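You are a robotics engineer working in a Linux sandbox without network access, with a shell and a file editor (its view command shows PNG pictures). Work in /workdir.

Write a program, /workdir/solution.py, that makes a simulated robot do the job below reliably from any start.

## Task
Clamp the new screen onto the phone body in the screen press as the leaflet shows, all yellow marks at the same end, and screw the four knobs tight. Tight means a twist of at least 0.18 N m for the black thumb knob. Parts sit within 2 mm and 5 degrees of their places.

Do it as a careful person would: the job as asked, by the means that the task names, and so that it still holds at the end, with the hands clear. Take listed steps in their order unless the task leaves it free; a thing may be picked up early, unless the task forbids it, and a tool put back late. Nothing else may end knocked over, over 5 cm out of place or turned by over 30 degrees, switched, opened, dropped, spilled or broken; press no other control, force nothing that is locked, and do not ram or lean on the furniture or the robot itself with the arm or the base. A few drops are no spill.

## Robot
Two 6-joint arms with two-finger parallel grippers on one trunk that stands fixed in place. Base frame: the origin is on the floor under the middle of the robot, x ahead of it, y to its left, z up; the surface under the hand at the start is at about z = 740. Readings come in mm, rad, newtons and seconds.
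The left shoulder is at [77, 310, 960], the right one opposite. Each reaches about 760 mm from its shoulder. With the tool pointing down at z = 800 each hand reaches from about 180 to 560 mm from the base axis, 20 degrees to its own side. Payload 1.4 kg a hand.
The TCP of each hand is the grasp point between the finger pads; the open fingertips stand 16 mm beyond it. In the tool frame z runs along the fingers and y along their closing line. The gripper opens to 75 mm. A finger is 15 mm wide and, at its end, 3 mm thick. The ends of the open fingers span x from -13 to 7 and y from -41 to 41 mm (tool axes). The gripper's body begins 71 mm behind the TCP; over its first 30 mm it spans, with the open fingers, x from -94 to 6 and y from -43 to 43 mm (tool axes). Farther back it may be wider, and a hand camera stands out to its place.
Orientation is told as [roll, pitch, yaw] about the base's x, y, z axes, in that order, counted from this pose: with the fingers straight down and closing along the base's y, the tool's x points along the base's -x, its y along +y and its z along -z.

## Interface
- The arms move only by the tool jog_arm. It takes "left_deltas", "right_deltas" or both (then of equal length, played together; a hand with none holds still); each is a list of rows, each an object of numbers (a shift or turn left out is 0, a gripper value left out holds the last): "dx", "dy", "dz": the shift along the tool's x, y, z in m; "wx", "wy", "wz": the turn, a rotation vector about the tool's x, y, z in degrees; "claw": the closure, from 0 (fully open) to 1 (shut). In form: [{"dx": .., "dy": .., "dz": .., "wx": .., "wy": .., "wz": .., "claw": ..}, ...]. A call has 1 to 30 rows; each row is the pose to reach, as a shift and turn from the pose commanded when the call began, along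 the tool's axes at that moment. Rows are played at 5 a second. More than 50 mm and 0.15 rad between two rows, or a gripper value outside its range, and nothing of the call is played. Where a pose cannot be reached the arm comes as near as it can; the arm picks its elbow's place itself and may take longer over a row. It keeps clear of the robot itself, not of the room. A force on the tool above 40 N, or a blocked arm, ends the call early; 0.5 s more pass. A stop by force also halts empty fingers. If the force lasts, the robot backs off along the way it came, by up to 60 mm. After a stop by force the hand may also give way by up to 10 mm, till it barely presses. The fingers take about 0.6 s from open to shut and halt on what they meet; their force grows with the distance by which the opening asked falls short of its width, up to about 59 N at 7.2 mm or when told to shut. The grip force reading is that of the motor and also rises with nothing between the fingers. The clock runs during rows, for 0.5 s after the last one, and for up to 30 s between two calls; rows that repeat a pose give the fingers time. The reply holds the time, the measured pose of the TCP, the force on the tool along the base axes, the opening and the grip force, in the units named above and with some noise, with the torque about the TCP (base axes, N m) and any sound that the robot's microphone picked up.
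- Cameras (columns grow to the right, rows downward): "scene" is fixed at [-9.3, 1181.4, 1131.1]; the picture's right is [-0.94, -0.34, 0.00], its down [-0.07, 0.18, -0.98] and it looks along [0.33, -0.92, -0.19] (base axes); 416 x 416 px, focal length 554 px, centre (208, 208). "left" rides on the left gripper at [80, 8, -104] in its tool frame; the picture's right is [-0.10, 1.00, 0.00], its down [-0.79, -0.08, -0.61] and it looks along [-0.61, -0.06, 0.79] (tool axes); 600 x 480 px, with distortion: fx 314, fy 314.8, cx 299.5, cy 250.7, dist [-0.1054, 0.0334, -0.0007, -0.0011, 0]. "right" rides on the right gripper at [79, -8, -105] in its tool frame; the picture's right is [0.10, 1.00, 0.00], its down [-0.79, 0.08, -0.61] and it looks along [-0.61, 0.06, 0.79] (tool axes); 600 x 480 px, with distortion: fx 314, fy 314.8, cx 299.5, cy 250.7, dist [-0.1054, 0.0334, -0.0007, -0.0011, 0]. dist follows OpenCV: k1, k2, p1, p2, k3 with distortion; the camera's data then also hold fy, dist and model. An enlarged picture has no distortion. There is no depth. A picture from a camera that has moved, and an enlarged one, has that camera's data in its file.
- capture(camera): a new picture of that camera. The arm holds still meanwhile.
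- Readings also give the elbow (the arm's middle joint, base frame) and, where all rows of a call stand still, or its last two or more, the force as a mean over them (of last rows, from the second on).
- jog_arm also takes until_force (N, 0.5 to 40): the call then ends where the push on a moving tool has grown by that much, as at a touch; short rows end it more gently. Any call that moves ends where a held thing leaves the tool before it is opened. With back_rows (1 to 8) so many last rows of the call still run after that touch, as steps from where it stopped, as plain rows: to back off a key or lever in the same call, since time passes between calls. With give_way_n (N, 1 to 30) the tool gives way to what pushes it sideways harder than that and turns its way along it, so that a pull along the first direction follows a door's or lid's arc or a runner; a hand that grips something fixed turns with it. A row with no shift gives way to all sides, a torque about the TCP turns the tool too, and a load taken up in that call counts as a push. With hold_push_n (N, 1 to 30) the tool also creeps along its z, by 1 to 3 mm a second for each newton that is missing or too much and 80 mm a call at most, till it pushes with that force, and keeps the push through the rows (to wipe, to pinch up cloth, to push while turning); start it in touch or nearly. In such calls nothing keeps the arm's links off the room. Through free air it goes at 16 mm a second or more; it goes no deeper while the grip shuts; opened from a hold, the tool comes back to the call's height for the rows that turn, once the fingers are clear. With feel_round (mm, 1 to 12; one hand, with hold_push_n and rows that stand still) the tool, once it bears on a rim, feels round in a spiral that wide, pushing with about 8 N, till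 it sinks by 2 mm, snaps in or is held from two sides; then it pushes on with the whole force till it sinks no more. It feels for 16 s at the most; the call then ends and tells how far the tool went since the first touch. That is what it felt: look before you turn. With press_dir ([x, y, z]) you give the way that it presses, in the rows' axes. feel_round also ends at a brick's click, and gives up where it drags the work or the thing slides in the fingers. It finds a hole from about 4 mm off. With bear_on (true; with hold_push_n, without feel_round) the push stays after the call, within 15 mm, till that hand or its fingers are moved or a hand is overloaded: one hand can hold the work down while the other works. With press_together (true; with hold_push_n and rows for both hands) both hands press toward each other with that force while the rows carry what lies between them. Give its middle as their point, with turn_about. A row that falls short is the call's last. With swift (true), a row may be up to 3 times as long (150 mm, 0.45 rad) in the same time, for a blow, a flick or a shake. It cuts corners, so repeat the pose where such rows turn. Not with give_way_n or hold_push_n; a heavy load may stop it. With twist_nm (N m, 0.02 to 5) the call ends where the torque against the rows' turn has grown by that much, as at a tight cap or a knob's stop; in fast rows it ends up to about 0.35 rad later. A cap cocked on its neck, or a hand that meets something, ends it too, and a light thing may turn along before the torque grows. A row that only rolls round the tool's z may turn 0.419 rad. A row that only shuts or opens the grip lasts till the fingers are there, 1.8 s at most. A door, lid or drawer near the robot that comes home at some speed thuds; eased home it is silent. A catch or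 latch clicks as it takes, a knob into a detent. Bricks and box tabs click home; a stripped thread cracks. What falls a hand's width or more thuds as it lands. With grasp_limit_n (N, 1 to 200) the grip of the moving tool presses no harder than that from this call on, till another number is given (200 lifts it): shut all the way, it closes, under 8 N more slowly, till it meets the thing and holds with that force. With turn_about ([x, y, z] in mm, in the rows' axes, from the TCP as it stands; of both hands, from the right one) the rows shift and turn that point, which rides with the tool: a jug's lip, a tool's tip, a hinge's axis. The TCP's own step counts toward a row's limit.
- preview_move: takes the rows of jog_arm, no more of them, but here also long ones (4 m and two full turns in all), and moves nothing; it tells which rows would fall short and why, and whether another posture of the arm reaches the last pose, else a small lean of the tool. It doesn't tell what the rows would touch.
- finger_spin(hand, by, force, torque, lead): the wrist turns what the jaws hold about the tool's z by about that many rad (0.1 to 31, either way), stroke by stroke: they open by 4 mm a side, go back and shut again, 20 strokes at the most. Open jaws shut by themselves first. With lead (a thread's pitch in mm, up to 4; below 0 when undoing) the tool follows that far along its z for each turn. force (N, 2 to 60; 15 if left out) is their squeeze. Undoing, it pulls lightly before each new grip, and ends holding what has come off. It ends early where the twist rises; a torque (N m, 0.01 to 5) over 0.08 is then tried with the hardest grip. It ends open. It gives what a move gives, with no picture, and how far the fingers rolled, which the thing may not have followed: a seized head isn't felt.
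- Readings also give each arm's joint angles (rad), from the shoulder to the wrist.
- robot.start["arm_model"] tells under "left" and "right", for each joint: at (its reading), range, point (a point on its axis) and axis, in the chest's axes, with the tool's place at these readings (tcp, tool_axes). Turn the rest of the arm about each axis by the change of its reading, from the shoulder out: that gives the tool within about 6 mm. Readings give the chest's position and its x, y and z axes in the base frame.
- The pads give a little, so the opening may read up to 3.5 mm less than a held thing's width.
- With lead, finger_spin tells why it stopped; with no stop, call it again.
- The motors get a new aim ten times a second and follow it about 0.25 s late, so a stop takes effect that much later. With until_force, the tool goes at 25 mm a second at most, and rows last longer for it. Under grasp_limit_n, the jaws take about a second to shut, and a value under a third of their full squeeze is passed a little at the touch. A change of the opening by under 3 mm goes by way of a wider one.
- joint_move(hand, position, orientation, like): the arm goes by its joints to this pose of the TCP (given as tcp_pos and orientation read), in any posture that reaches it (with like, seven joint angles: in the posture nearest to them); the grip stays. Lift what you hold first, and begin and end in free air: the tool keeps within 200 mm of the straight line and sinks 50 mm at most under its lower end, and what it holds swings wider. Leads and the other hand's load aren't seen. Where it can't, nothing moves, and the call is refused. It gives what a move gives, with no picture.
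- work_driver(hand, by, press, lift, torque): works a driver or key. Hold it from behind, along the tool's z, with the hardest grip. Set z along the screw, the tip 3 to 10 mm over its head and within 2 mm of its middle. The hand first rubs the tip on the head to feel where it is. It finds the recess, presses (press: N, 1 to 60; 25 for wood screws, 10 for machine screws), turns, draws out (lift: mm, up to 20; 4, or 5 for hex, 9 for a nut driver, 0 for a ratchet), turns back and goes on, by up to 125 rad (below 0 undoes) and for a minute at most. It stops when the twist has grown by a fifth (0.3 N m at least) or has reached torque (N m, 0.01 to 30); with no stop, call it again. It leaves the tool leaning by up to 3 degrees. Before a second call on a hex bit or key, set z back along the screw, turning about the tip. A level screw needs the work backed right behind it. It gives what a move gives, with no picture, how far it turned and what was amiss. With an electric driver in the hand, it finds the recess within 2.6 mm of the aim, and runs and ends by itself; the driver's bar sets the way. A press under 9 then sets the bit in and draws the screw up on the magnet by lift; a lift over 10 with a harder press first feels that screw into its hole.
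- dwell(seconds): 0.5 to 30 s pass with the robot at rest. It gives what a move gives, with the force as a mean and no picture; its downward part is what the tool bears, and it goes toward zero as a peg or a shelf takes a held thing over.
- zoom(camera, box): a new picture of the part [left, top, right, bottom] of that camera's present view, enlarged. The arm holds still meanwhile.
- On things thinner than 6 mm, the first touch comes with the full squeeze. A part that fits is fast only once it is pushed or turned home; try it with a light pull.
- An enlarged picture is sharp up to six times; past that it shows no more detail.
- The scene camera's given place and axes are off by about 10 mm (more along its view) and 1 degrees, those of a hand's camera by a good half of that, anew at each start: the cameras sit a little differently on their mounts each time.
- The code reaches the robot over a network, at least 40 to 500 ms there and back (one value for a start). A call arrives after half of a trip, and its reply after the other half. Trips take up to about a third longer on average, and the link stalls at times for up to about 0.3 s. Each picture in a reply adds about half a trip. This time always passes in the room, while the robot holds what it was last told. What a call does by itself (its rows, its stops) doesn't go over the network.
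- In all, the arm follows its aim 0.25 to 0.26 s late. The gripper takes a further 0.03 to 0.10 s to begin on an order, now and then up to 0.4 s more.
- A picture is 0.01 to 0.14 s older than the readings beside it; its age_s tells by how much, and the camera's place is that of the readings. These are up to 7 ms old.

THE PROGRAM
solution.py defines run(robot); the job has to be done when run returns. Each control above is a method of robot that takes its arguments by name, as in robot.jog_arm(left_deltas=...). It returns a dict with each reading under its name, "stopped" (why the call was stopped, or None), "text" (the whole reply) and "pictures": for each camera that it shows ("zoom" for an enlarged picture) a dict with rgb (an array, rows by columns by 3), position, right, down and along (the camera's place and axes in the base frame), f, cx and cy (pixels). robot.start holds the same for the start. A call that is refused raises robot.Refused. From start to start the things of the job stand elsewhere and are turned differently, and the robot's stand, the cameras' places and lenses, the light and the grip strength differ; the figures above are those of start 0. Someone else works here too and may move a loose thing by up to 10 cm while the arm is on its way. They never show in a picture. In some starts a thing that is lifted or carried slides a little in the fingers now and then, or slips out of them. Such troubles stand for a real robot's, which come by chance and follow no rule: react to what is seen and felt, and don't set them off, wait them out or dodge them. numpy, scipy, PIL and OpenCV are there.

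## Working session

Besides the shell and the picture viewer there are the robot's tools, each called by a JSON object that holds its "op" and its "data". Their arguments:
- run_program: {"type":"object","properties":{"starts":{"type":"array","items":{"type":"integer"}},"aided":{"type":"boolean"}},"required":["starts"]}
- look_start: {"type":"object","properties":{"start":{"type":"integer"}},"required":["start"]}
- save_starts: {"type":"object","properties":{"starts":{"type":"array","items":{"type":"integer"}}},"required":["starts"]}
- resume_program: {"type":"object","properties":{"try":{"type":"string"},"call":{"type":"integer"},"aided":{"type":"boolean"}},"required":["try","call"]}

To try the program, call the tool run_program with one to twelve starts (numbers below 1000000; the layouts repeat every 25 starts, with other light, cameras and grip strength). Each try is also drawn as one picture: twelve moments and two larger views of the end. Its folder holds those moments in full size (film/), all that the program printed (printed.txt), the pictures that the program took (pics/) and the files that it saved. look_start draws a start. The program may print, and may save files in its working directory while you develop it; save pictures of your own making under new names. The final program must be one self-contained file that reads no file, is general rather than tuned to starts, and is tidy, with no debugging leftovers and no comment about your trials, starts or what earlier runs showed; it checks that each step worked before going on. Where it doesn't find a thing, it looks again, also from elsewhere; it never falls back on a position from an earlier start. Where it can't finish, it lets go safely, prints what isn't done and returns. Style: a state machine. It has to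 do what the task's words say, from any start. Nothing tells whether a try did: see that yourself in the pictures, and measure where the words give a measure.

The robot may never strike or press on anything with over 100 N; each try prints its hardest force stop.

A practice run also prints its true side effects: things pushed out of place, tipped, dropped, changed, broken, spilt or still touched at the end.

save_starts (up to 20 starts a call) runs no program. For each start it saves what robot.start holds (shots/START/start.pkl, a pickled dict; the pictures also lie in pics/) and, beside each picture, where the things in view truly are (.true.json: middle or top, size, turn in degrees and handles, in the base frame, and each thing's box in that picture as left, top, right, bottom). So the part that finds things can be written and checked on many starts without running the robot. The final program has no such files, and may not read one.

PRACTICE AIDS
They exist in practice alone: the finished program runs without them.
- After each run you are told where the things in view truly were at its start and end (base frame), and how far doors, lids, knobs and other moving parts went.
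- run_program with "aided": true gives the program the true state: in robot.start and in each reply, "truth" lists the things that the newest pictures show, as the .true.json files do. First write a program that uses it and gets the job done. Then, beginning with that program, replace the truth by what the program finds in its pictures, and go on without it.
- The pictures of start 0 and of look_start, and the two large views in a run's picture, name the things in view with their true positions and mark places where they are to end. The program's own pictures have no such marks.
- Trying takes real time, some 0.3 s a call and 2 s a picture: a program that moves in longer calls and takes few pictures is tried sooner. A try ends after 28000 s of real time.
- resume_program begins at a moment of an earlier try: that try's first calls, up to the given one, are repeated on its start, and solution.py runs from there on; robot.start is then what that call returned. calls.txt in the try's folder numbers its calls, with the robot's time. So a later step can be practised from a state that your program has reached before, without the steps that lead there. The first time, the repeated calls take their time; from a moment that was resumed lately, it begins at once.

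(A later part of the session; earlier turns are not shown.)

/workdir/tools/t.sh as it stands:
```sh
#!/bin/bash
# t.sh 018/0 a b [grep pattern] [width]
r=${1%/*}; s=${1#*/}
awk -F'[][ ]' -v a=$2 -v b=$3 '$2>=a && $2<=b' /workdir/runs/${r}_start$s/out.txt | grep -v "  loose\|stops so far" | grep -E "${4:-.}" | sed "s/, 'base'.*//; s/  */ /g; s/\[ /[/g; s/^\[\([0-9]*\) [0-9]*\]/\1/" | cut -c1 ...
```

{"op": "run_program", "data": {"starts": [27,38,43,47,29,31,33,41,44,48,34,40], "aided": true}}

```text
start 27: the program ran to its end; ended at 2901 s after 1367 calls; force stops 0; side effects: none; picture: runs/023_start27/film.png
truly, at the start (base frame, mm): red silicone pad middle [600.0, 230.0, 757.0], turned -90.0 degrees; purple phone body middle [600.0, 328.0, 758.0], turned -90.0 degrees; new black screen middle [600.0, -30.0, 756.0], turned -90.0 degrees; padded press plate middle [600.0, -128.0, 760.0], turned -90.0 degrees; blue clamp bar middle [340.0, -49.0, 745.0], turned 52.0 degrees; blue clamp bar middle [457.0, 247.0, 753.0], turned -76.0 degrees; white nylon collar middle [341.0, -239.0, 744.0], turned -95.0 degrees; white nylon collar middle [346.0, 95.0, 744.0], turned 124.0 degrees; white nylon collar middle [657.0, 28.0, 752.0], turned 30.0 degrees; white nylon collar middle [462.0, -240.0, 744.0], turned 74.0 degrees; black thumb knob middle [440.0, -12.0, 755.0], turned -90.0 degrees; black thumb knob middle [460.0, -61.0, 755.0], turned 176.0 degrees; black thumb knob middle [389.0, -127.0, 752.0], turned 109.0 degrees; black thumb knob middle [337.0, -169.0, 747.0], turned -115.0 degrees; screen press base middle [538.0, 100.0, 779.0], turned -90.0 degrees; beige work board middle [538.0, 100.0, 747.0], turned -90.0 degrees
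truly, at the end (base frame, mm): red silicone pad middle [538.0, 100.0, 762.0], turned -90.0 degrees; purple phone body middle [538.0, 100.0, 768.0], turned -90.0 degrees; new black screen middle [538.0, 100.0, 772.0], turned -90.0 degrees; padded press plate middle [538.0, 100.0, 779.0], turned 90.0 degrees; blue clamp bar middle [570.0, 100.0, 788.0], turned 90.0 degrees; blue clamp bar middle [504.0, 99.0, 789.0], turned -90.0 degrees; white nylon collar middle [504.0, 53.0, 798.0], turned -37.0 degrees; white nylon collar middle [570.0, 53.0, 797.0], turned 131.0 degrees; white nylon collar middle [504.0, 147.0, 797.0], turned 47.0 degrees; white nylon collar middle [570.0, 147.0, 797.0], turned 99.0 degrees; black thumb knob middle [505.0, 147.0, 809.0], turned -162.0 degrees; black thumb knob middle [571.0, 147.0, 809.0], turned 73.0 degrees; black thumb knob middle [505.0, 53.0, 809.0], turned 14.0 degrees; black thumb knob middle [571.0, 53.0, 809.0], turned 164.0 degrees; screen press base middle [538.0, 100.0, 779.0], turned -90.0 degrees; beige work board middle [538.0, 100.0, 747.0], turned -90.0 degrees
calls 1367 sim 2901 wall 5185 cpu 195 setbacks 0 undone 0

start 38: the program ran to its end; ended at 2768 s after 1199 calls; force stops 0; side effects: none; picture: runs/023_start38/film.png
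truly, at the start (base frame, mm): red silicone pad middle [600.0, 230.0, 757.0], turned -90.0 degrees; purple phone body middle [600.0, 328.0, 758.0], turned -90.0 degrees; new black screen middle [600.0, -30.0, 756.0], turned -90.0 degrees; padded press plate middle [600.0, -128.0, 760.0], turned -90.0 degrees; blue clamp bar middle [460.0, 334.0, 753.0], turned -5.0 degrees; blue clamp bar middle [303.0, 234.0, 745.0], turned 50.0 degrees; white nylon collar middle [371.0, 104.0, 744.0], turned -165.0 degrees; white nylon collar middle [661.0, 42.0, 752.0], turned -83.0 degrees; white nylon collar middle [320.0, -201.0, 744.0], turned 75.0 degrees; white nylon collar middle [394.0, -19.0, 747.0], turned -87.0 degrees; black thumb knob middle [377.0, 53.0, 747.0], turned 92.0 degrees; black thumb knob middle [460.0, -14.0, 755.0], turned 86.0 degrees; black thumb knob middle [337.0, -135.0, 747.0], turned 53.0 degrees; black thumb knob middle [427.0, -195.0, 755.0], turned 56.0 degrees; screen press base middle [538.0, 100.0, 779.0], turned -90.0 degrees; beige work board middle [538.0, 100.0, 747.0], turned -90.0 degrees
truly, at the end (base frame, mm): red silicone pad middle [538.0, 99.0, 762.0], turned -90.0 degrees; purple phone body middle [538.0, 99.0, 768.0], turned -90.0 degrees; new black screen middle [538.0, 99.0, 772.0], turned -90.0 degrees; padded press plate middle [538.0, 99.0, 779.0], turned 90.0 degrees; blue clamp bar middle [570.0, 100.0, 788.0], turned -90.0 degrees; blue clamp bar middle [505.0, 99.0, 789.0], turned -90.0 degrees; white nylon collar middle [570.0, 147.0, 797.0], turned -152.0 degrees; white nylon collar middle [504.0, 52.0, 797.0], turned -87.0 degrees; white nylon collar middle [570.0, 53.0, 797.0], turned 109.0 degrees; white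 nylon collar middle [505.0, 147.0, 797.0], turned 173.0 degrees; black thumb knob middle [505.0, 53.0, 809.0], turned -12.0 degrees; black thumb knob middle [571.0, 146.0, 809.0], turned -8.0 degrees; black thumb knob middle [505.0, 147.0, 809.0], turned -5.0 degrees; black thumb knob middle [571.0, 52.0, 809.0], turned -43.0 degrees; screen press base middle [538.0, 99.0, 779.0], turned -90.0 degrees; beige work board middle [538.0, 100.0, 747.0], turned -90.0 degrees
calls 1199 sim 2768 wall 5053 cpu 167 setbacks 0 undone 0

start 43: the program ran to its end; ended at 2746 s after 1340 calls; force stops 0; side effects: none; picture: runs/023_start43/film.png
truly, at the start (base frame, mm): red silicone pad middle [600.0, 230.0, 757.0], turned -90.0 degrees; purple phone body middle [600.0, 328.0, 758.0], turned -90.0 degrees; new black screen middle [600.0, -30.0, 756.0], turned -90.0 degrees; padded press plate middle [600.0, -128.0, 760.0], turned -90.0 degrees; blue clamp bar middle [385.0, 313.0, 751.0], turned 23.0 degrees; blue clamp bar middle [356.0, 189.0, 749.0], turned 154.0 degrees; white nylon collar middle [296.0, -93.0, 744.0], turned 43.0 degrees; white nylon collar middle [522.0, -236.0, 744.0], turned 38.0 degrees; white nylon collar middle [689.0, -36.0, 744.0], turned -34.0 degrees; white nylon collar middle [424.0, -167.0, 752.0], turned 101.0 degrees; black thumb knob middle [480.0, -29.0, 755.0], turned 31.0 degrees; black thumb knob middle [320.0, -22.0, 747.0], turned -154.0 degrees; black thumb knob middle [416.0, -117.0, 755.0], turned 81.0 degrees; black thumb knob middle [437.0, -284.0, 747.0], turned 4.0 degrees; screen press base middle [538.0, 100.0, 779.0], turned -90.0 degrees; beige work board middle [538.0, 100.0, 747.0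], turned -90.0 degrees
truly, at the end (base frame, mm): red silicone pad middle [537.0, 100.0, 762.0], turned -90.0 degrees; purple phone body middle [537.0, 100.0, 768.0], turned -91.0 degrees; new black screen middle [537.0, 100.0, 772.0], turned -90.0 degrees; padded press plate middle [537.0, 100.0, 779.0], turned 90.0 degrees; blue clamp bar middle [570.0, 100.0, 788.0], turned -90.0 degrees; blue clamp bar middle [504.0, 99.0, 788.0], turned 90.0 degrees; white nylon collar middle [569.0, 53.0, 797.0], turned 85.0 degrees; white nylon collar middle [570.0, 147.0, 797.0], turned 129.0 degrees; white nylon collar middle [503.0, 147.0, 797.0], turned 30.0 degrees; white nylon collar middle [503.0, 53.0, 798.0], turned 119.0 degrees; black thumb knob middle [570.0, 147.0, 809.0], turned -63.0 degrees; black thumb knob middle [504.0, 147.0, 809.0], turned 98.0 degrees; black thumb knob middle [504.0, 53.0, 809.0], turned -5.0 degrees; black thumb knob middle [570.0, 53.0, 809.0], turned -53.0 degrees; screen press base middle [537.0, 100.0, 779.0], turned -90.0 degrees; beige work board middle [537.0, 100.0, 747.0], turned -90.0 degrees
calls 1340 sim 2746 wall 4933 cpu 288 setbacks 1 undone 0

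start 47: the program ran to its end; ended at 2638 s after 1132 calls; force stops 0; side effects: none; picture: runs/023_start47/film.png
truly, at the start (base frame, mm): red silicone pad middle [600.0, 280.0, 757.0], turned -90.0 degrees; purple phone body middle [600.0, 378.0, 758.0], turned -90.0 degrees; new black screen middle [600.0, 20.0, 756.0], turned -90.0 degrees; padded press plate middle [600.0, -78.0, 760.0], turned -90.0 degrees; blue clamp bar middle [362.0, 182.0, 750.0], turned -10.0 degrees; blue clamp bar middle [396.0, 303.0, 752.0], turned -61.0 degrees; white nylon collar middle [307.0, -57.0, 744.0], turned 158.0 degrees; white nylon collar middle [335.0, 86.0, 744.0], turned 161.0 degrees; white nylon collar middle [390.0, -117.0, 744.0], turned 35.0 degrees; white nylon collar middle [342.0, 22.0, 744.0], turned -25.0 degrees; black thumb knob middle [382.0, 25.0, 747.0], turned 179.0 degrees; black thumb knob middle [394.0, -41.0, 749.0], turned 6.0 degrees; black thumb knob middle [440.0, -76.0, 755.0], turned -90.0 degrees; black thumb knob middle [426.0, -237.0, 747.0], turned -110.0 degrees; screen press base middle [538.0, 150.0, 779.0], turned -90.0 degrees; beige work board middle [538.0, 150.0, 747.0], turned -90.0 degrees
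truly, at the end (base frame, mm): red silicone pad middle [538.0, 150.0, 762.0], turned -90.0 degrees; purple phone body middle [538.0, 150.0, 768.0], turned -90.0 degrees; new black screen middle [538.0, 150.0, 772.0], turned -90.0 degrees; padded press plate middle [538.0, 150.0, 779.0], turned 90.0 degrees; blue clamp bar middle [506.0, 149.0, 788.0], turned -90.0 degrees; blue clamp bar middle [570.0, 151.0, 788.0], turned -90.0 degrees; white nylon collar middle [570.0, 198.0, 797.0], turned -160.0 degrees; white nylon collar middle [506.0, 196.0, 797.0], turned -171.0 degrees; white nylon collar middle [571.0, 104.0, 797.0], turned 13.0 degrees; white nylon collar middle [506.0, 102.0, 797.0], turned -50.0 degrees; black thumb knob middle [505.0, 197.0, 809.0], turned 59.0 degrees; black thumb knob middle [505.0, 103.0, 809.0], turned -81.0 degrees; black thumb knob middle [571.0, 197.0, 809.0], turned -170.0 degrees; black thumb knob middle [571.0, 103.0, 809.0], turned 170.0 degrees; screen press base middle [538.0, 150.0, 779.0], turned -90.0 degrees; beige work board middle [538.0, 150.0, 747.0], turned -90.0 degrees
calls 1132 sim 2638 wall 4966 cpu 198 setbacks 2 undone 0

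start 29: the program ran to its end; ended at 2885 s after 1216 calls; force stops 0; side effects: none; picture: runs/023_start29/film.png
truly, at the start (base frame, mm): red silicone pad middle [600.0, 230.0, 757.0], turned -90.0 degrees; purple phone body middle [600.0, 328.0, 758.0], turned -90.0 degrees; new black screen middle [600.0, -30.0, 756.0], turned -90.0 degrees; padded press plate middle [600.0, -128.0, 760.0], turned -90.0 degrees; blue clamp bar middle [315.0, 65.0, 745.0], turned -59.0 degrees; blue clamp bar middle [299.0, 342.0, 745.0], turned 46.0 degrees; white nylon collar middle [323.0, -232.0, 744.0], turned -82.0 degrees; white nylon collar middle [525.0, -286.0, 744.0], turned 117.0 degrees; white nylon collar middle [340.0, -107.0, 744.0], turned -38.0 degrees; white nylon collar middle [494.0, -238.0, 744.0], turned 84.0 degrees; black thumb knob middle [414.0, 36.0, 755.0], turned 76.0 degrees; black thumb knob middle [485.0, -64.0, 755.0], turned -62.0 degrees; black thumb knob middle [424.0, -113.0, 755.0], turned 104.0 degrees; black thumb knob middle [456.0, -168.0, 755.0], turned -40.0 degrees; screen press base middle [538.0, 100.0, 779.0], turned -90.0 degrees; beige work board middle [538.0, 100.0, 747.0], turned -90.0 degrees
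truly, at the end (base frame, mm): red silicone pad middle [537.0, 100.0, 762.0], turned -90.0 degrees; purple phone body middle [537.0, 100.0, 768.0], turned -90.0 degrees; new black screen middle [538.0, 100.0, 772.0], turned -91.0 degrees; padded press plate middle [538.0, 100.0, 779.0], turned 90.0 degrees; blue clamp bar middle [570.0, 100.0, 788.0], turned -90.0 degrees; blue clamp bar middle [505.0, 100.0, 788.0], turned -90.0 degrees; white nylon collar middle [505.0, 147.0, 797.0], turned -44.0 degrees; white nylon collar middle [570.0, 147.0, 797.0], turned 139.0 degrees; white nylon collar middle [570.0, 53.0, 797.0], turned -6.0 degrees; white nylon collar middle [504.0, 53.0, 797.0], turned 140.0 degrees; black thumb knob middle [505.0, 147.0, 809.0], turned -17.0 degrees; black thumb knob middle [571.0, 147.0, 809.0], turned -155.0 degrees; black thumb knob middle [504.0, 53.0, 809.0], turned 10.0 degrees; black thumb knob middle [570.0, 53.0, 809.0], turned -129.0 degrees; screen press base middle [537.0, 100.0, 779.0], turned -90.0 degrees; beige work board middle [538.0, 100.0, 747.0], turned -90.0 degrees
calls 1216 sim 2885 wall 5528 cpu 164 setbacks 0 undone 0

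start 31: the program ran to its end; ended at 2899 s after 1268 calls; force stops 0; side effects: none; picture: runs/023_start31/film.png
truly, at the start (base frame, mm): red silicone pad middle [600.0, 230.0, 757.0], turned -90.0 degrees; purple phone body middle [600.0, 328.0, 758.0], turned -90.0 degrees; new black screen middle [600.0, -30.0, 756.0], turned -90.0 degrees; padded press plate middle [600.0, -128.0, 760.0], turned -90.0 degrees; blue clamp bar middle [329.0, 297.0, 745.0], turned -157.0 degrees; blue clamp bar middle [466.0, 390.0, 753.0], turned -63.0 degrees; white nylon collar middle [407.0, -211.0, 752.0], turned 112.0 degrees; white nylon collar middle [527.0, -232.0, 744.0], turned -176.0 degrees; white nylon collar middle [356.0, 107.0, 744.0], turned -120.0 degrees; white nylon collar middle [389.0, -140.0, 744.0], turned 24.0 degrees; black thumb knob middle [440.0, -12.0, 755.0], turned -90.0 degrees; black thumb knob middle [488.0, -99.0, 755.0], turned 59.0 degrees; black thumb knob middle [440.0, -126.0, 755.0], turned -90.0 degrees; black thumb knob middle [526.0, -284.0, 747.0], turned 58.0 degrees; screen press base middle [538.0, 100.0, 779.0], turned -90.0 degrees; beige work board middle [538.0, 100.0, 747.0], turned -90.0 degrees
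truly, at the end (base frame, mm): red silicone pad middle [538.0, 100.0, 762.0], turned -91.0 degrees; purple phone body middle [538.0, 100.0, 768.0], turned -91.0 degrees; new black screen middle [538.0, 99.0, 772.0], turned -90.0 degrees; padded press plate middle [538.0, 100.0, 779.0], turned 90.0 degrees; blue clamp bar middle [505.0, 99.0, 789.0], turned 90.0 degrees; blue clamp bar middle [570.0, 100.0, 788.0], turned -90.0 degrees; white nylon collar middle [570.0, 53.0, 797.0], turned 132.0 degrees; white nylon collar middle [570.0, 147.0, 797.0], turned -42.0 degrees; white nylon collar middle [505.0, 146.0, 797.0], turned -113.0 degrees; white nylon collar middle [505.0, 53.0, 797.0], turned -8.0 degrees; black thumb knob middle [505.0, 147.0, 809.0], turned -127.0 degrees; black thumb knob middle [571.0, 147.0, 809.0], turned -37.0 degrees; black thumb knob middle [504.0, 53.0, 809.0], turned -154.0 degrees; black thumb knob middle [570.0, 53.0, 809.0], turned -7.0 degrees; screen press base middle [537.0, 100.0, 779.0], turned -90.0 degrees; beige work board middle [538.0, 100.0, 747.0], turned -90.0 degrees
calls 1268 sim 2899 wall 5192 cpu 216 setbacks 1 undone 0

start 33: the program ran to its end; ended at 1938 s after 1126 calls; force stops 0; side effects: none; picture: runs/023_start33/film.png
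truly, at the start (base frame, mm): red silicone pad middle [600.0, 280.0, 757.0], turned -90.0 degrees; purple phone body middle [600.0, 378.0, 758.0], turned -90.0 degrees; new black screen middle [600.0, 20.0, 756.0], turned -90.0 degrees; padded press plate middle [600.0, -78.0, 760.0], turned -90.0 degrees; blue clamp bar middle [493.0, 330.0, 753.0], turned -90.0 degrees; blue clamp bar middle [335.0, 326.0, 745.0], turned -128.0 degrees; white nylon collar middle [307.0, 193.0, 744.0], turned -47.0 degrees; white nylon collar middle [377.0, 122.0, 744.0], turned -21.0 degrees; white nylon collar middle [291.0, 122.0, 744.0], turned -178.0 degrees; white nylon collar middle [342.0, -8.0, 744.0], turned -162.0 degrees; black thumb knob middle [501.0, 58.0, 755.0], turned -98.0 degrees; black thumb knob middle [296.0, 15.0, 747.0], turned -132.0 degrees; black thumb knob middle [332.0, -58.0, 747.0], turned 55.0 degrees; black thumb knob middle [524.0, -145.0, 755.0], turned -79.0 degrees; screen press base middle [538.0, 150.0, 779.0], turned -90.0 degrees; beige work board middle [538.0, 150.0, 747.0], turned -90.0 degrees
truly, at the end (base frame, mm): red silicone pad middle [538.0, 151.0, 762.0], turned -90.0 degrees; purple phone body middle [538.0, 150.0, 768.0], turned -90.0 degrees; new black screen middle [538.0, 150.0, 773.0], turned -90.0 degrees; padded press plate middle [538.0, 150.0, 779.0], turned -90.0 degrees; blue clamp bar middle [505.0, 150.0, 789.0], turned 90.0 degrees; blue clamp bar middle [571.0, 151.0, 789.0], turned 91.0 degrees; white nylon collar middle [505.0, 197.0, 798.0], turned -32.0 degrees; white nylon collar middle [571.0, 197.0, 798.0], turned -16.0 degrees; white nylon collar middle [504.0, 103.0, 798.0], turned -141.0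 degrees; white nylon collar middle [571.0, 104.0, 798.0], turned -132.0 degrees; black thumb knob middle [571.0, 197.0, 810.0], turned 76.0 degrees; black thumb knob middle [296.0, 15.0, 747.0], turned -132.0 degrees; black thumb knob middle [505.0, 103.0, 815.0], turned 59.0 degrees; black thumb knob middle [571.0, 103.0, 811.0], turned 78.0 degrees; screen press base middle [538.0, 150.0, 779.0], turned -90.0 degrees; beige work board middle [538.0, 150.0, 747.0], turned -90.0 degrees
calls 1126 sim 1938 wall 3555 cpu 205 setbacks 41 undone 4

start 41: the program ran to its end; ended at 2191 s after 999 calls; force stops 0; side effects: none; picture: runs/023_start41/film.png
truly, at the start (base frame, mm): red silicone pad middle [600.0, 230.0, 757.0], turned -90.0 degrees; purple phone body middle [600.0, 328.0, 758.0], turned -90.0 degrees; new black screen middle [600.0, -30.0, 756.0], turned -90.0 degrees; padded press plate middle [600.0, -128.0, 760.0], turned -90.0 degrees; blue clamp bar middle [493.0, 280.0, 753.0], turned -90.0 degrees; blue clamp bar middle [328.0, 104.0, 745.0], turned 50.0 degrees; white nylon collar middle [447.0, 303.0, 752.0], turned 136.0 degrees; white nylon collar middle [584.0, -181.0, 752.0], turned 2.0 degrees; white nylon collar middle [486.0, -188.0, 752.0], turned 21.0 degrees; white nylon collar middle [548.0, -269.0, 744.0], turned -127.0 degrees; black thumb knob middle [497.0, -7.0, 755.0], turned -22.0 degrees; black thumb knob middle [301.0, -5.0, 747.0], turned 15.0 degrees; black thumb knob middle [293.0, -168.0, 747.0], turned 94.0 degrees; black thumb knob middle [364.0, -191.0, 747.0], turned 95.0 degrees; screen press base middle [538.0, 100.0, 779.0], turned -90.0 degrees; beige work board middle [538.0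, 100.0, 747.0], turned -90.0 degrees
truly, at the end (base frame, mm): red silicone pad middle [538.0, 100.0, 762.0], turned -90.0 degrees; purple phone body middle [538.0, 100.0, 768.0], turned -90.0 degrees; new black screen middle [604.0, -33.0, 756.0], turned -91.0 degrees; padded press plate middle [600.0, -128.0, 760.0], turned -90.0 degrees; blue clamp bar middle [493.0, 280.0, 753.0], turned -90.0 degrees; blue clamp bar middle [328.0, 104.0, 745.0], turned 50.0 degrees; white nylon collar middle [447.0, 303.0, 752.0], turned 136.0 degrees; white nylon collar middle [584.0, -181.0, 752.0], turned 2.0 degrees; white nylon collar middle [486.0, -188.0, 752.0], turned 21.0 degrees; white nylon collar middle [548.0, -269.0, 744.0], turned -127.0 degrees; black thumb knob middle [497.0, -7.0, 755.0], turned -22.0 degrees; black thumb knob middle [293.0, -168.0, 747.0], turned 94.0 degrees; black thumb knob middle [364.0, -191.0, 747.0], turned 95.0 degrees; screen press base middle [538.0, 100.0, 779.0], turned -90.0 degrees; beige work board middle [538.0, 100.0, 747.0], turned -90.0 degrees
calls 999 sim 2191 wall 2849 cpu 405 setbacks 41 undone 12

start 44: the program ran to its end; ended at 2898 s after 1210 calls; force stops 0; side effects: none; picture: runs/023_start44/film.png
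truly, at the start (base frame, mm): red silicone pad middle [600.0, 230.0, 757.0], turned -90.0 degrees; purple phone body middle [600.0, 328.0, 758.0], turned -90.0 degrees; new black screen middle [600.0, -30.0, 756.0], turned -90.0 degrees; padded press plate middle [600.0, -128.0, 760.0], turned -90.0 degrees; blue clamp bar middle [279.0, 223.0, 745.0], turned -78.0 degrees; blue clamp bar middle [647.0, 394.0, 753.0], turned -170.0 degrees; white nylon collar middle [348.0, -232.0, 744.0], turned 60.0 degrees; white nylon collar middle [430.0, -253.0, 744.0], turned -119.0 degrees; white nylon collar middle [388.0, 130.0, 744.0], turned -70.0 degrees; white nylon collar middle [374.0, -64.0, 744.0], turned 119.0 degrees; black thumb knob middle [423.0, 52.0, 755.0], turned -4.0 degrees; black thumb knob middle [429.0, -44.0, 755.0], turned -60.0 degrees; black thumb knob middle [462.0, -141.0, 755.0], turned 7.0 degrees; black thumb knob middle [316.0, -164.0, 747.0], turned 62.0 degrees; screen press base middle [538.0, 100.0, 779.0], turned -90.0 degrees; beige work board middle [538.0, 100.0, 747.0], turned -90.0 degrees
truly, at the end (base frame, mm): red silicone pad middle [537.0, 100.0, 762.0], turned -90.0 degrees; purple phone body middle [537.0, 100.0, 768.0], turned -90.0 degrees; new black screen middle [538.0, 100.0, 772.0], turned -90.0 degrees; padded press plate middle [538.0, 100.0, 779.0], turned 90.0 degrees; blue clamp bar middle [570.0, 100.0, 788.0], turned -90.0 degrees; blue clamp bar middle [504.0, 100.0, 789.0], turned 90.0 degrees; white nylon collar middle [505.0, 53.0, 798.0], turned 87.0 degrees; white nylon collar middle [504.0, 146.0, 797.0], turned -93.0 degrees; white nylon collar middle [570.0, 54.0, 797.0], turned -94.0 degrees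; white nylon collar middle [570.0, 147.0, 797.0], turned 179.0 degrees; black thumb knob middle [504.0, 147.0, 809.0], turned -105.0 degrees; black thumb knob middle [570.0, 53.0, 809.0], turned -171.0 degrees; black thumb knob middle [570.0, 147.0, 809.0], turned -94.0 degrees; black thumb knob middle [504.0, 53.0, 809.0], turned 28.0 degrees; screen press base middle [537.0, 100.0, 779.0], turned -90.0 degrees; beige work board middle [538.0, 100.0, 747.0], turned -90.0 degrees
calls 1210 sim 2898 wall 5284 cpu 220 setbacks 0 undone 0

start 48: the program ran to its end; ended at 2565 s after 1276 calls; force stops 0; side effects: none; picture: runs/023_start48/film.png
truly, at the start (base frame, mm): red silicone pad middle [600.0, 230.0, 757.0], turned -90.0 degrees; purple phone body middle [600.0, 328.0, 758.0], turned -90.0 degrees; new black screen middle [600.0, -30.0, 756.0], turned -90.0 degrees; padded press plate middle [600.0, -128.0, 760.0], turned -90.0 degrees; blue clamp bar middle [493.0, 280.0, 753.0], turned -90.0 degrees; blue clamp bar middle [355.0, 206.0, 749.0], turned 173.0 degrees; white nylon collar middle [417.0, 36.0, 752.0], turned 75.0 degrees; white nylon collar middle [336.0, -33.0, 744.0], turned -107.0 degrees; white nylon collar middle [414.0, -239.0, 744.0], turned 138.0 degrees; white nylon collar middle [395.0, 81.0, 744.0], turned -96.0 degrees; black thumb knob middle [479.0, -16.0, 755.0], turned 140.0 degrees; black thumb knob middle [347.0, -79.0, 747.0], turned 133.0 degrees; black thumb knob middle [347.0, -158.0, 747.0], turned 103.0 degrees; black thumb knob middle [461.0, -206.0, 755.0], turned -52.0 degrees; screen press base middle [538.0, 100.0, 779.0], turned -90.0 degrees; beige work board middle [538.0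, 100.0, 747.0], turned -90.0 degrees
truly, at the end (base frame, mm): red silicone pad middle [538.0, 100.0, 762.0], turned -90.0 degrees; purple phone body middle [538.0, 99.0, 768.0], turned -90.0 degrees; new black screen middle [538.0, 99.0, 772.0], turned -90.0 degrees; padded press plate middle [538.0, 99.0, 779.0], turned 90.0 degrees; blue clamp bar middle [571.0, 100.0, 789.0], turned -90.0 degrees; blue clamp bar middle [505.0, 99.0, 789.0], turned 90.0 degrees; white nylon collar middle [505.0, 53.0, 798.0], turned 34.0 degrees; white nylon collar middle [571.0, 147.0, 797.0], turned -68.0 degrees; white nylon collar middle [571.0, 53.0, 797.0], turned -124.0 degrees; black thumb knob middle [505.0, 53.0, 809.0], turned 104.0 degrees; black thumb knob middle [506.0, 147.0, 809.0], turned 57.0 degrees; black thumb knob middle [572.0, 146.0, 809.0], turned 44.0 degrees; black thumb knob middle [571.0, 52.0, 809.0], turned -121.0 degrees; screen press base middle [539.0, 99.0, 779.0], turned -90.0 degrees; beige work board middle [538.0, 100.0, 747.0], turned -90.0 degrees
calls 1276 sim 2565 wall 5121 cpu 195 setbacks 2 undone 0

start 34: the program ran to its end; ended at 2539 s after 1269 calls; force stops 0; side effects: none; picture: runs/023_start34/film.png
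truly, at the start (base frame, mm): red silicone pad middle [600.0, 230.0, 757.0], turned -90.0 degrees; purple phone body middle [600.0, 328.0, 758.0], turned -90.0 degrees; new black screen middle [600.0, -30.0, 756.0], turned -90.0 degrees; padded press plate middle [600.0, -128.0, 760.0], turned -90.0 degrees; blue clamp bar middle [335.0, 232.0, 745.0], turned -13.0 degrees; blue clamp bar middle [392.0, 366.0, 750.0], turned 101.0 degrees; white nylon collar middle [391.0, 137.0, 744.0], turned -128.0 degrees; white nylon collar middle [499.0, -231.0, 747.0], turned 177.0 degrees; white nylon collar middle [462.0, -313.0, 744.0], turned 36.0 degrees; white nylon collar middle [479.0, -47.0, 752.0], turned -55.0 degrees; black thumb knob middle [315.0, -59.0, 747.0], turned -9.0 degrees; black thumb knob middle [467.0, -93.0, 755.0], turned -111.0 degrees; black thumb knob middle [234.0, -23.0, 747.0], turned 106.0 degrees; black thumb knob middle [433.0, -258.0, 747.0], turned 38.0 degrees; screen press base middle [538.0, 100.0, 779.0], turned -90.0 degrees; beige work board middle [538.0, 100.0, 747.0], turned -90.0 degrees
truly, at the end (base frame, mm): red silicone pad middle [538.0, 100.0, 762.0], turned -90.0 degrees; purple phone body middle [538.0, 100.0, 768.0], turned -90.0 degrees; new black screen middle [538.0, 100.0, 772.0], turned -90.0 degrees; padded press plate middle [538.0, 100.0, 779.0], turned 90.0 degrees; blue clamp bar middle [571.0, 100.0, 788.0], turned 90.0 degrees; blue clamp bar middle [505.0, 100.0, 789.0], turned -90.0 degrees; white nylon collar middle [570.0, 53.0, 797.0], turned -155.0 degrees; white nylon collar middle [571.0, 146.0, 797.0], turned 51.0 degrees; white nylon collar middle [504.0, 53.0, 798.0], turned -45.0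 degrees; black thumb knob middle [571.0, 53.0, 809.0], turned -58.0 degrees; black thumb knob middle [571.0, 147.0, 809.0], turned 136.0 degrees; black thumb knob middle [505.0, 53.0, 809.0], turned 27.0 degrees; black thumb knob middle [505.0, 147.0, 809.0], turned -32.0 degrees
calls 1269 sim 2539 wall 4609 cpu 187 setbacks 0 undone 0

start 40: the program ran to its end; ended at 2521 s after 1220 calls; force stops 0; side effects: none; picture: runs/023_start40/film.png
truly, at the start (base frame, mm): red silicone pad middle [600.0, 230.0, 757.0], turned -90.0 degrees; purple phone body middle [600.0, 328.0, 758.0], turned -90.0 degrees; new black screen middle [600.0, -30.0, 756.0], turned -90.0 degrees; padded press plate middle [600.0, -128.0, 760.0], turned -90.0 degrees; blue clamp bar middle [319.0, 185.0, 745.0], turned -42.0 degrees; blue clamp bar middle [464.0, 349.0, 753.0], turned 37.0 degrees; white nylon collar middle [480.0, -56.0, 752.0], turned 143.0 degrees; white nylon collar middle [446.0, 192.0, 752.0], turned 77.0 degrees; white nylon collar middle [668.0, 147.0, 752.0], turned -135.0 degrees; white nylon collar middle [312.0, -184.0, 744.0], turned 103.0 degrees; black thumb knob middle [294.0, 102.0, 747.0], turned -92.0 degrees; black thumb knob middle [312.0, -15.0, 747.0], turned -18.0 degrees; black thumb knob middle [418.0, -122.0, 755.0], turned 67.0 degrees; black thumb knob middle [458.0, -229.0, 749.0], turned -5.0 degrees; screen press base middle [538.0, 100.0, 779.0], turned -90.0 degrees; beige work board middle [538.0, 100.0, 747.0], turned -90.0 degrees
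truly, at the end (base frame, mm): red silicone pad middle [538.0, 100.0, 762.0], turned -90.0 degrees; purple phone body middle [538.0, 100.0, 768.0], turned -90.0 degrees; new black screen middle [538.0, 100.0, 772.0], turned -90.0 degrees; padded press plate middle [538.0, 100.0, 778.0], turned 90.0 degrees; blue clamp bar middle [504.0, 100.0, 788.0], turned -90.0 degrees; blue clamp bar middle [570.0, 101.0, 788.0], turned -90.0 degrees; white nylon collar middle [570.0, 147.0, 797.0], turned 171.0 degrees; white nylon collar middle [570.0, 54.0, 797.0], turned 69.0 degrees; white nylon collar middle [505.0, 147.0, 797.0], turned -151.0 degrees; white nylon collar middle [504.0, 53.0, 797.0], turned 129.0 degrees; black thumb knob middle [505.0, 147.0, 809.0], turned 168.0 degrees; black thumb knob middle [505.0, 53.0, 809.0], turned -61.0 degrees; black thumb knob middle [571.0, 147.0, 809.0], turned -55.0 degrees; black thumb knob middle [571.0, 53.0, 809.0], turned -89.0 degrees; screen press base middle [538.0, 100.0, 779.0], turned -90.0 degrees; beige work board middle [538.0, 100.0, 747.0], turned -90.0 degrees
calls 1220 sim 2521 wall 4641 cpu 170 setbacks 2 undone 0
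```

```bash
cd /workdir; for s in 33 41 43 47 31 48 40; do echo "== $s"; grep -h "SETBACK\|CRASH" runs/023_start$s/out.txt | cut -d' ' -f4- | cut -c1-110 | sort | uniq -c | sort -rn; done; grep -h leant runs/023_start*/out.txt | head -3; grep -n SETBACK runs/023_start33/out.txt | head -3;  grep -n SETBACK runs/023_start41/out.txt | head -3
```

```text
== 33
     37 RUN_DOWN there is no room to turn a knob
      2 INSERT the press plate does not go in
      1 VERIFY the press plate does not sit in its place
      1 PICK the collar is no longer where it was
== 41
     40 PICK the fingers do not get down beside the screen
      1 PICK the left arm stopped: stopped in row 9 (left hand): the held thing left the tool; the commanded pose is n
== 43
      1 PICK the collar is no longer where it was
== 47
      1 PICK the knob is not held well
      1 PICK the knob is no longer where it was
== 31
      1 PICK the screen is no longer where it was
== 48
      2 PICK the fingers do not get down beside the collar
== 40
      1 VERIFY the clamp bar does not sit in its place
      1 RUN_DOWN the fingers slipped off the knob
162:[213 382] SETBACK VERIFY the press plate does not sit in its place
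247:[303 549] SETBACK INSERT the press plate does not go in
334:[384 711] SETBACK INSERT the press plate does not go in
103:[153 296] SETBACK PICK the left arm stopped: stopped in row 9 (left hand): the held thing left the tool; the commanded pose is now the measured one
120:[177 350] SETBACK PICK the fingers do not get down beside the screen
137:[197 392] SETBACK PICK the fingers do not get down beside the screen
```

```bash
cd /workdir && tools/t.sh 023/41 136 222 . 170 | head -75; grep -h "  grasp" runs/023_start41/out.txt | cut -d' ' -f5-12 | uniq -c | head -20
```

```text
136 set_gap tip [545. 98.7 767.2] lag [0. 1. -0. 0. -2. 0.] F [-1.2 0.2 0.2] gap 68.0
137 VERIFY phone body [544.3 98.3 771.4]
139 fit sight_press press 0.89 272 at [543.7 98.7 761. ] tilt 0 d [-0.1 0.3 0.6 0.1 0.3 0. ]
139 fit sight_seated phone body 0.85 172 at [543.4 99. 766.4] tilt 0 d [-0.2 0.3 0.4 -0.3 -0.3 0. ]
139 fit sight_seated phone body 0.82 166 at [543.1 99.2 767.3] tilt 0 d [-0.6 0.5 -1.2 -0.3 -2.3 -0.1]
139 CHOOSE phone body [544.3 98.3 771.4]
139 MEASURE screen [607.7 -35.2 752.5]
144 fit <genexpr> screen 0.90 448 at [605.1 -35.6 755.5] tilt 0 d [-2.6 -0.4 4.5 -0.4 -0.3 0.1]
144 fit <genexpr> screen 0.65 322 at [605. -34.5 753.8] tilt 2 d [-2.9 0.7 2.8 -0.4 5.7 -1.2]
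144 PICK screen [605.1 -35.6 757. ]
144 grasp left yaw 0 lean 33 gap 75.0 cost 3.6 seat [0. 0.]
147 fit track_part screen 0.81 201 at [606.4 -31.4 759.6] tilt 0 d [1.3 4.2 0.1 -0.2 0.1 0.2]
149 swing tip [570.8 -30.2 753. ] lag [3. 17. 8. -10. 2. -0.] F [-7.8 5.1 2.2] gap 75.0
150 fit track_part screen 0.86 214 at [606.2 -31.3 758.4] tilt 0 d [-0.2 0.1 -1.2 0.1 0.1 0. ]
151 set_gap tip [571. -30.7 753.7] lag [1. 1. -2. 3. 1. -0.] F [-2.2 1.4 -0.8] gap 57.6
152 STOP stopped in row 9 (left hand): the held thing left the tool; the commanded pose is now the measured one
152 TEXT ['stopped in row 9 (left hand): the held thing left the tool; the commanded pose is now the measured one']
153 SETBACK PICK the left arm stopped: stopped in row 9 (left hand): the held thing left the tool; the commanded pose is now the measured one
153 RECOVER screen [606.2 -31.3 759.9]
155 set_gap tip [578.2 -36.9 782.6] lag [0. -2. 3. -1. 0. -1.] F [-0.2 -0.3 -0.2] gap 67.2
161 CHOOSE screen [613.1 -36.6 749.5]
161 MEASURE screen [613.1 -36.6 749.5]
166 fit <genexpr> screen 0.91 449 at [609.2 -38.2 755.2] tilt 0 d [-3.9 -1.6 7.2 -0.4 -0.3 -1.3]
166 fit <genexpr> screen 0.86 429 at [609.1 -37.9 755. ] tilt 1 d [-4.2 -1.3 7. -0.2 7.4 1.4]
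166 PICK screen [609.2 -38.2 756.7]
166 grasp right yaw -1 lean 39 gap 75.0 cost 0.5 seat None
168 fit track_part screen 0.91 225 at [608.5 -35.2 756. ] tilt 0 d [-0.7 3. 0.8 -0.2 -0.1 -0. ]
170 swing tip [612.8 -35.3 759.5] lag [-6. 36. -12. -4. 4. 1.] F [-2.2 -1.5 1.7] gap 75.0
171 swing tip [616.4 -33.9 770.8] lag [-5. -25. -11. -3. 3. 1.] F [4.1 0.8 -1.3] gap 75.0
173 swing tip [609.8 -33.4 764.2] lag [-5. 45. -13. 2. -0. 2.] F [0.7 -1.2 0.8] gap 75.0
174 swing tip [612.6 -31.6 774.2] lag [-6. -19. -13. 2. 0. 1.] F [4.6 2.2 -1.6] gap 75.0
176 swing tip [606.7 -36.4 760.7] lag [-5. 39. -13. 3. 0. 2.] F [-2.1 -1.7 1. ] gap 75.0
177 swing tip [610.4 -33.6 773.9] lag [-6. -20. -12. 3. 0. 3.] F [3.9 1.9 -2.2] gap 75.0
177 SETBACK PICK the fingers do not get down beside the screen
177 RECOVER screen [608.5 -35.2 757.5]
178 set_gap tip [607. -34.2 770. ] lag [-2. -0. -10. -0. 0. -0.] F [6.6 2.6 -1. ] gap 75.0
183 CHOOSE screen [608.5 -35.2 757.5]
183 MEASURE screen [608.5 -35.2 757.5]
187 fit <genexpr> screen 0.90 444 at [609.5 -38.1 755.3] tilt 1 d [1. -3. -0.7 -0.5 -0.2 0.1]
187 fit <genexpr> screen 0.47 235 at [608.8 -46.2 757. ] tilt 9 d [0.3 -11.4 1. -3. 1.8 0.2]
187 PICK screen [609.5 -38.1 756.9]
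187 grasp right yaw -1 lean 36 gap 75.0 cost 1.0 seat None
189 fit track_part screen 0.85 212 at [608.3 -35.1 756. ] tilt 0 d [-1.2 3.1 0.6 -0.3 -0.2 -0.1]
191 swing tip [593. -34.6 761.1] lag [-5. 39. -16. -4. 3. 5.] F [-3. -1.7 1.3] gap 75.0
192 swing tip [595.3 -32.9 768.5] lag [-5. -29. -15. -4. 3. 4.] F [0.1 -1. -1.9] gap 75.0
194 swing tip [587. -34.6 756.9] lag [-5. 32. -13. 1. 1. 2.] F [-5.4 -2.8 1.8] gap 75.0
195 swing tip [591.7 -32. 771.7] lag [-5. -23. -14. 2. 1. 2.] F [2.4 0.3 -2.5] gap 75.0
196 swing tip [588.5 -33.7 761.8] lag [-5. 41. -15. 2. 1. 2.] F [-1.7 -1.7 1.1] gap 75.0
197 swing tip [590.3 -32.4 768.1] lag [-6. -30. -13. 1. 1. 2.] F [1. 0.1 -2.9] gap 75.0
197 SETBACK PICK the fingers do not get down beside the screen
197 RECOVER screen [608.3 -35.1 757.5]
198 set_gap tip [589.7 -32. 767.6] lag [-1. 0. -2. 1. -1. 0.] F [5.1 2.4 0.8] gap 75.0
203 CHOOSE screen [608.3 -35.1 757.5]
203 MEASURE screen [608.3 -35.1 757.5]
207 fit <genexpr> screen 0.90 445 at [609.3 -38. 755.4] tilt 1 d [1. -2.9 -0.6 -0.5 -0.2 0.1]
207 fit <genexpr> screen 0.47 235 at [608.7 -45.3 756.4] tilt 9 d [0.4 -10.6 0.5 -2.6 0.6 -1.4]
207 PICK screen [609.3 -38. 756.9]
207 grasp right yaw -1 lean 39 gap 75.0 cost 1.5 seat None
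209 fit track_part screen 0.88 191 at [608.7 -34.7 755.9] tilt 1 d [-0.6 3.2 0.5 -0.5 0.2 -0.1]
211 swing tip [635.2 -35.3 765.7] lag [-6. 44. -21. -5. 5. -0.] F [-3.5 -2.9 1.9] gap 75.0
212 swing tip [636.6 -34.2 770.9] lag [-7. -25. -20. -5. 6. -0.] F [2.2 1. -1.2] gap 75.0
214 swing tip [627.5 -34.2 761.8] lag [-7. 40. -21. 7. 5. -1.] F [-3.4 -0.9 1.1] gap 75.0
215 swing tip [630.4 -32.1 769.1] lag [-7. -33. -10. 4. 5. -1.] F [0.6 -1. -3.2] gap 75.0
217 swing tip [626.4 -35.8 762.9] lag [-6. 43. -13. 6. 4. -0.] F [-1.6 -0.9 1.4] gap 75.0
218 swing tip [627.5 -34.6 766.6] lag [-7. -35. -6. 1. 4. -3.] F [-0.3 -0.6 -2.2] gap 75.0
218 SETBACK PICK the fingers do not get down beside the screen
218 RECOVER screen [608.7 -34.7 757.4]
219 set_gap tip [624.9 -34.9 763.8] lag [-2. 2. -12. 2. -0. 0.] F [6.4 4. -0.7] gap 75.0
      2 grasp left yaw -0 lean 24 gap 75.0
      1 grasp left yaw 0 lean 33 gap 75.0
      1 grasp right yaw -1 lean 39 gap 75.0
      1 grasp right yaw -1 lean 36 gap 75.0
      2 grasp right yaw -1 lean 39 gap 75.0
      1 grasp right yaw -1 lean 36 gap 75.0
      1 grasp right yaw -1 lean 39 gap 75.0
      1 grasp right yaw -1 lean 42 gap 75.0
      1 grasp right yaw -1 lean 39 gap 75.0
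      1 grasp right yaw -1 lean 27 gap 75.0
      2 grasp right yaw -1 lean 36 gap 75.0
      1 grasp right yaw -1 lean 42 gap 75.0
      1 grasp right yaw -1 lean 39 gap 75.0
      1 grasp right yaw -1 lean 36 gap 75.0
      1 grasp right yaw -1 lean 24 gap 75.0
      1 grasp right yaw -1 lean 42 gap 75.0
      1 grasp right yaw -1 lean 39 gap 75.0
      1 grasp right yaw -1 lean 36 gap 75.0
      1 grasp right yaw -1 lean 24 gap 75.0
      2 grasp right yaw -1 lean 42 gap 75.0
```

```bash
cd /workdir && n=$(grep -n "no room" runs/023_start33/out.txt | head -1 | cut -d: -f1); sed -n "$((n-6)),$((n+8))p" runs/023_start33/out.txt | cut -c1-200; grep "  loose" runs/023_start33/out.txt | tail -1 | cut -c1-400
```

```text
[865 1715]    REL touch_down [-0.4 -0.1 48. ] axis [-0.3 -0.3] grip [ 1.6 -0.4 -1. ] true ([0.0, 0.0, 47.5], 119.0, 0, 'base', [538.0, 150.0], -90.0)
[867 1721]     swing tip [509.  107.6 809.4] lag [  4. -65.  10. -19.  -6.   7.] F [ 7.3 -3.5 -5.3] gap 24.1
[868 1722]     swing tip [508.4 107.8 806.9] lag [  4.  27.   8. -17.  -5.   6.] F [-2.  -0.4  3.8] gap 24.1
[868 1722]    STUCK True ([0.0, 0.0, 47.5], 60.0, 0, 'base', [538.0, 150.0], -90.0)
[870 1724]     set_gap tip [508.2 107.8 807.4] lag [-0.  0. -0. -0. -0. -0.] F [-1.8  0.5 -0.4] gap 40.0
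[871 1727] RUN_DOWN knob [506.8 108.9 817.8]
[871 1727] SETBACK RUN_DOWN there is no room to turn a knob
[871 1727] RECOVER knob [506.8 108.9 817.8]
[872 1728]     set_gap tip [506.5 108.9 848.7] lag [-0. -0. -0.  0. -0. -0.] F [-1.9  0.8 -0.7] gap 42.2
[873 1730] INSPECT knob [506.8 108.9 817.8]
[875 1733]     fit sight_press press 0.98 167 at [541.6 157.5 759.8] tilt 0 d [ 1.  -0.5  0.6  0.1  0.1  0. ]
[876 1733]     fit sight_seated knob 0.78 58 at [575.1 110.7 802.4] tilt 0 d [-0.1 -0.1 -0.2  0.1 -0.3 -0.1]
[877 1733]     fit sight_seated knob 0.80 55 at [574.1 204.8 802.5] tilt 0 d [-0.1  0.  -0.4 -0.1 -0.3  0.1]
[878 1733]     fit sight_seated knob 0.80 51 at [509.2 110.  806.8] tilt 0 d [-0.1 -0.1 -0.6  0.  -0.1 -0. ]
[878 1733] CHOOSE knob [506.8 108.9 817.8]
[1123 1931]   loose collar:0.73(600,152) knob:0.77(547,41) collar:0.71(535,-119) knob:0.78(711,-21) collar:0.88(691,-11) collar:0.73(626,409) collar:0.71(597,119) collar:0.82(491,186) collar:0.71(576,408) collar:0.81(664,408) collar:0.73(700,286) collar:0.76(701,83) collar:0.95(596,190) collar:0.80(702,104) collar:0.78(702,62) knob:0.92(518,124) collar:0.77(479,130) knob:0.97(298,21) knob:0.88(562
```

```bash
cd /workdir && tools/t.sh 023/33 180 305 'REL|SETBACK|grasp|set_gap|  lower' 175 | sed "s/, 'base.*//" | head -42
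```

```text
185 set_gap tip [570.7 -69.9 753.1] lag [1. 1. -1. 2. -0. 1.] F [-1. 0.2 -0.1] gap 58.8
189 REL hover [-4. -0.7 30.2] axis [1.2 0.7] grip [-28.1 -0.2 18. ] true ([-3.0, -2.0, 30.0], -92.0, 2
193 REL hover [2.7 -1. 35.2] axis [-0.6 1.1] grip [-28.1 0.2 18. ] true ([3.0, -2.0, 35.0], -92.0, 2
197 REL touch_down [-9.1 1.5 10.1] axis [11.4 0.9] grip [-15.4 0.1 19.3] true ([0.0, 0.0, 19.0], -91.0, 2
199 REL insert [-19. 5. 23.1] axis [13.6 0.3] grip [-15.3 -0.2 19.3] true ([-9.0, 4.0, 32.0], -91.0, 3
206 REL touch_down [0.3 -0.4 13.5] axis [0.4 -0.2] grip [-15.4 -0.2 19.3] true ([5.0, -2.0, 25.0], -92.0, 10
208 set_gap tip [512.8 157.3 774.9] lag [-1. 1. -0. -2. -5. -0.] F [0.5 -0.8 0.1] gap 68.8
213 SETBACK VERIFY the press plate does not sit in its place
214 set_gap tip [524. 150.4 880.9] lag [0. -2. -2. -1. 2. 0.] F [3.8 -0.8 2.1] gap 74.7
223 grasp left yaw -2 lean 18 gap 73.0 cost 3.8 seat [0. 0.]
229 set_gap tip [543.9 157.3 771.4] lag [0. 1. 1. 0. 3. 1.] F [1.8 -0.5 1.2] gap 58.8
233 REL hover [1.7 -1.6 37. ] axis [-1.2 2.4] grip [-4.8 -0.6 -6.6] true ([2.0, -1.0, 37.0], -90.0, 3
235 REL hover [5.8 -2. 37.4] axis [-2.2 2.5] grip [-4.8 -0.6 -6.6] true ([6.0, -2.0, 37.0], -90.0, 4
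239 REL touch_down [0.3 -0.3 24. ] axis [0.3 1.8] grip [-4.8 -0.6 -6.6] true ([0.0, 0.0, 24.0], -90.0, 2
242 REL touch_down [1.5 -0.3 23.8] axis [-0.2 1.6] grip [-5.4 -0.5 -7. ] true ([1.0, 0.0, 23.0], -90.0, 2
248 REL touch_down [-1.5 0.6 22.7] axis [1.3 1.6] grip [-5.1 -0.6 -6.8] true ([-1.0, 1.0, 23.0], -90.0, 3
255 REL touch_down [0.8 0.2 22.5] axis [1.3 1.7] grip [-5. -0.6 -6.7] true ([1.0, 1.0, 22.0], -90.0, 3
264 REL touch_down [0.1 0.5 22. ] axis [2.3 -0. ] grip [-4.5 -0.5 -7. ] true ([0.0, 1.0, 22.0], -90.0, 2
270 REL touch_down [-0. 0.6 23.3] axis [0.8 0.1] grip [-4.8 -0.5 -7.2] true ([0.0, 1.0, 23.0], -90.0, 2
276 REL touch_down [-0.1 0.2 23. ] axis [0.7 0.3] grip [-5.4 -0.5 -7.6] true ([0.0, 0.0, 22.0], -90.0, 2
281 REL touch_down [0.6 -0.1 22.8] axis [0.8 0.3] grip [-5.3 -0.6 -7.5] true ([0.0, 0.0, 22.0], -90.0, 2
284 REL touch_down [0.9 0.1 22.8] axis [0.8 0.2] grip [-5.3 -0.5 -7.5] true ([1.0, 0.0, 22.0], -90.0, 2
291 REL touch_down [-3.5 0.1 21.6] axis [3.1 -0.3] grip [-4.4 -0.5 -7.1] true ([-3.0, 0.0, 22.0], -90.0, 3
302 REL touch_down [1.5 0.1 22.6] axis [1.5 -0.6] grip [-4.6 -0.4 -7.2] true ([2.0, 0.0, 22.0], -90.0, 2
303 SETBACK INSERT the press plate does not go in
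```

```bash
cd /workdir && for n in $(grep -n SETBACK runs/023_start40/out.txt | cut -d: -f1); do sed -n "$((n-9)),$((n))p" runs/023_start40/out.txt | cut -c1-165; done;  for n in $(grep -n SETBACK runs/023_start48/out.txt | head -1| cut -d: -f1); do sed -n "$((n-11)),$((n))p" runs/023_start48/out.txt | cut -c1-135; done
```

```text
[254 502]     fit sight_grip clamp bar 0.75 85 at [565.5  89.9 789.3] tilt 1 d [-0.2  0.1 -0.1  0.2  0.   0.3]
[254 502]     fit sight_press press 0.85 166 at [532.2  91.3 759.2] tilt 0 d [-0.3  0.1 -0.6 -0.3 -0.1  0. ]
[254 502]    REL slide_home [ 0.3 -1.3 30. ] axis [0.6 0. ] grip [-0.  -0.2  0.2] true ([0.0, -1.0, 30.0], -90.0, 1, 'base', [538.0, 100.0], -90.0)
[256 505]     set_gap tip [567.1  92.8 791.2] lag [-2. -0.  2. -2.  0. -0.] F [-4.   1.3  0.1] gap 35.0
[257 507] VERIFY clamp bar [566.4  91.7 795.8]
[259 511]     fit sight_press press 0.79 181 at [535.4  92.7 760.1] tilt 0 d [3.1 1.4 0.9 0.1 0.1 0.2]
[259 511]     fit sight_seated clamp bar 0.59 98 at [572.1  92.1 785.3] tilt 0 d [ 3.7 -0.4  0.2 -0.1 -0.1  0.4]
[261 514]     fit sight_press press 0.77 171 at [534.6  94.3 761.2] tilt 0 d [-0.8  1.5  1.  -0.3  0.1  0.1]
[261 514]     fit sight_seated clamp bar 0.68 107 at [574.   93.2 786.5] tilt 0 d [ 6.4 -1.   0.4  0.  -0.1  0.4]
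[261 514] SETBACK VERIFY the clamp bar does not sit in its place
[1181 2455] CHOOSE knob [501.   47.5 817.8]
[1181 2455]   loose collar:0.71(592,69) collar:0.90(696,-79) knob:0.70(649,341) collar:0.92(517,147) collar:0.87(663,352) collar:0.74(622,338) collar:0.72(486,62) co
[1181 2455] RUN_DOWN knob [501.   47.5 817.8]
[1183 2461]     fit sight_press press 0.80 100 at [534.8  98.9 759.3] tilt 0 d [-1.4  2.8  0.7  0.2 -0.1 -0.2]
[1185 2467]     swing tip [500.6 146.  800.5] lag [ 4. 19. -4. -2.  3. -2.] F [-2.7  1.7  1.3] gap 41.6
[1187 2474]    TURN gap 24.8 deg 135 Tz 0.09 z 43.43 ([0.0, 0.0, 41.5], -163.0, 0, 'base', [538.0, 100.0], -90.0)
[1190 2483]    STOP stopped in row 10 (left hand): the held thing left the tool; the commanded pose is now the measured one
[1190 2483]    TEXT ['stopped in row 10 (left hand): the held thing left the tool; the commanded pose is now the measured one']
[1191 2484]    TURN gap 0.3 deg 52 Tz 0.06 z 43.28 ([0.0, 0.0, 41.5], -163.0, 0, 'base', [538.0, 100.0], -90.0)
[1191 2484] SETBACK RUN_DOWN the fingers slipped off the knob
[309 563]   grasp left yaw 0 lean 30 gap 42.0 cost -0.2 seat [ 33. -47.]
[311 570]     fit track_part collar 1.00 83 at [389.   78.  742.8] tilt 0 d [0.5 0.6 2.  0.1 0.2 0.2]
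[314 577]     swing tip [390.7  78.5 745.2] lag [-1. 51.  0. -2.  4. -0.] F [-3.7  1.5  9.7] gap 42.0
[315 577]     fit track_part collar 0.96 81 at [388.6  79.2 741.2] tilt 0 d [-0.4  1.2 -1.5 -0.1  0.2  0. ]
[316 580]     swing tip [397.2  73.8 760. ] lag [ -1. -25.   2.  -4.   2.  -1.] F [ 2.  -1.4 -2.2] gap 42.0
[318 585]     swing tip [388.8  80.7 744.4] lag [ 0. 54.  1. -5.  1.  3.] F [-4.7  4.  10. ] gap 41.8
[319 585]     fit track_part collar 0.96 81 at [388.6  79.  741. ] tilt 0 d [-0.1 -0.2 -0.3 -0.  -0.   0. ]
[320 587]     swing tip [395.4  75.9 759.1] lag [ -0. -27.   3.  -7.   1.   2.] F [ 2.4 -1.7 -2.3] gap 42.0
[321 590]     swing tip [389.3  80.9 744.2] lag [-1. 53.  1. -4.  1.  3.] F [-5.6  4.9 11.9] gap 41.8
[322 590]     fit track_part collar 0.95 80 at [388.8  79.4 740.8] tilt 1 d [ 0.2  0.4 -0.1  0.1  0.1  0. ]
[323 592]     swing tip [395.5  75.9 758.4] lag [ -0. -29.   4.  -8.   0.   2.] F [ 1.1 -0.8 -2.5] gap 42.0
[323 592] SETBACK PICK the fingers do not get down beside the collar
```

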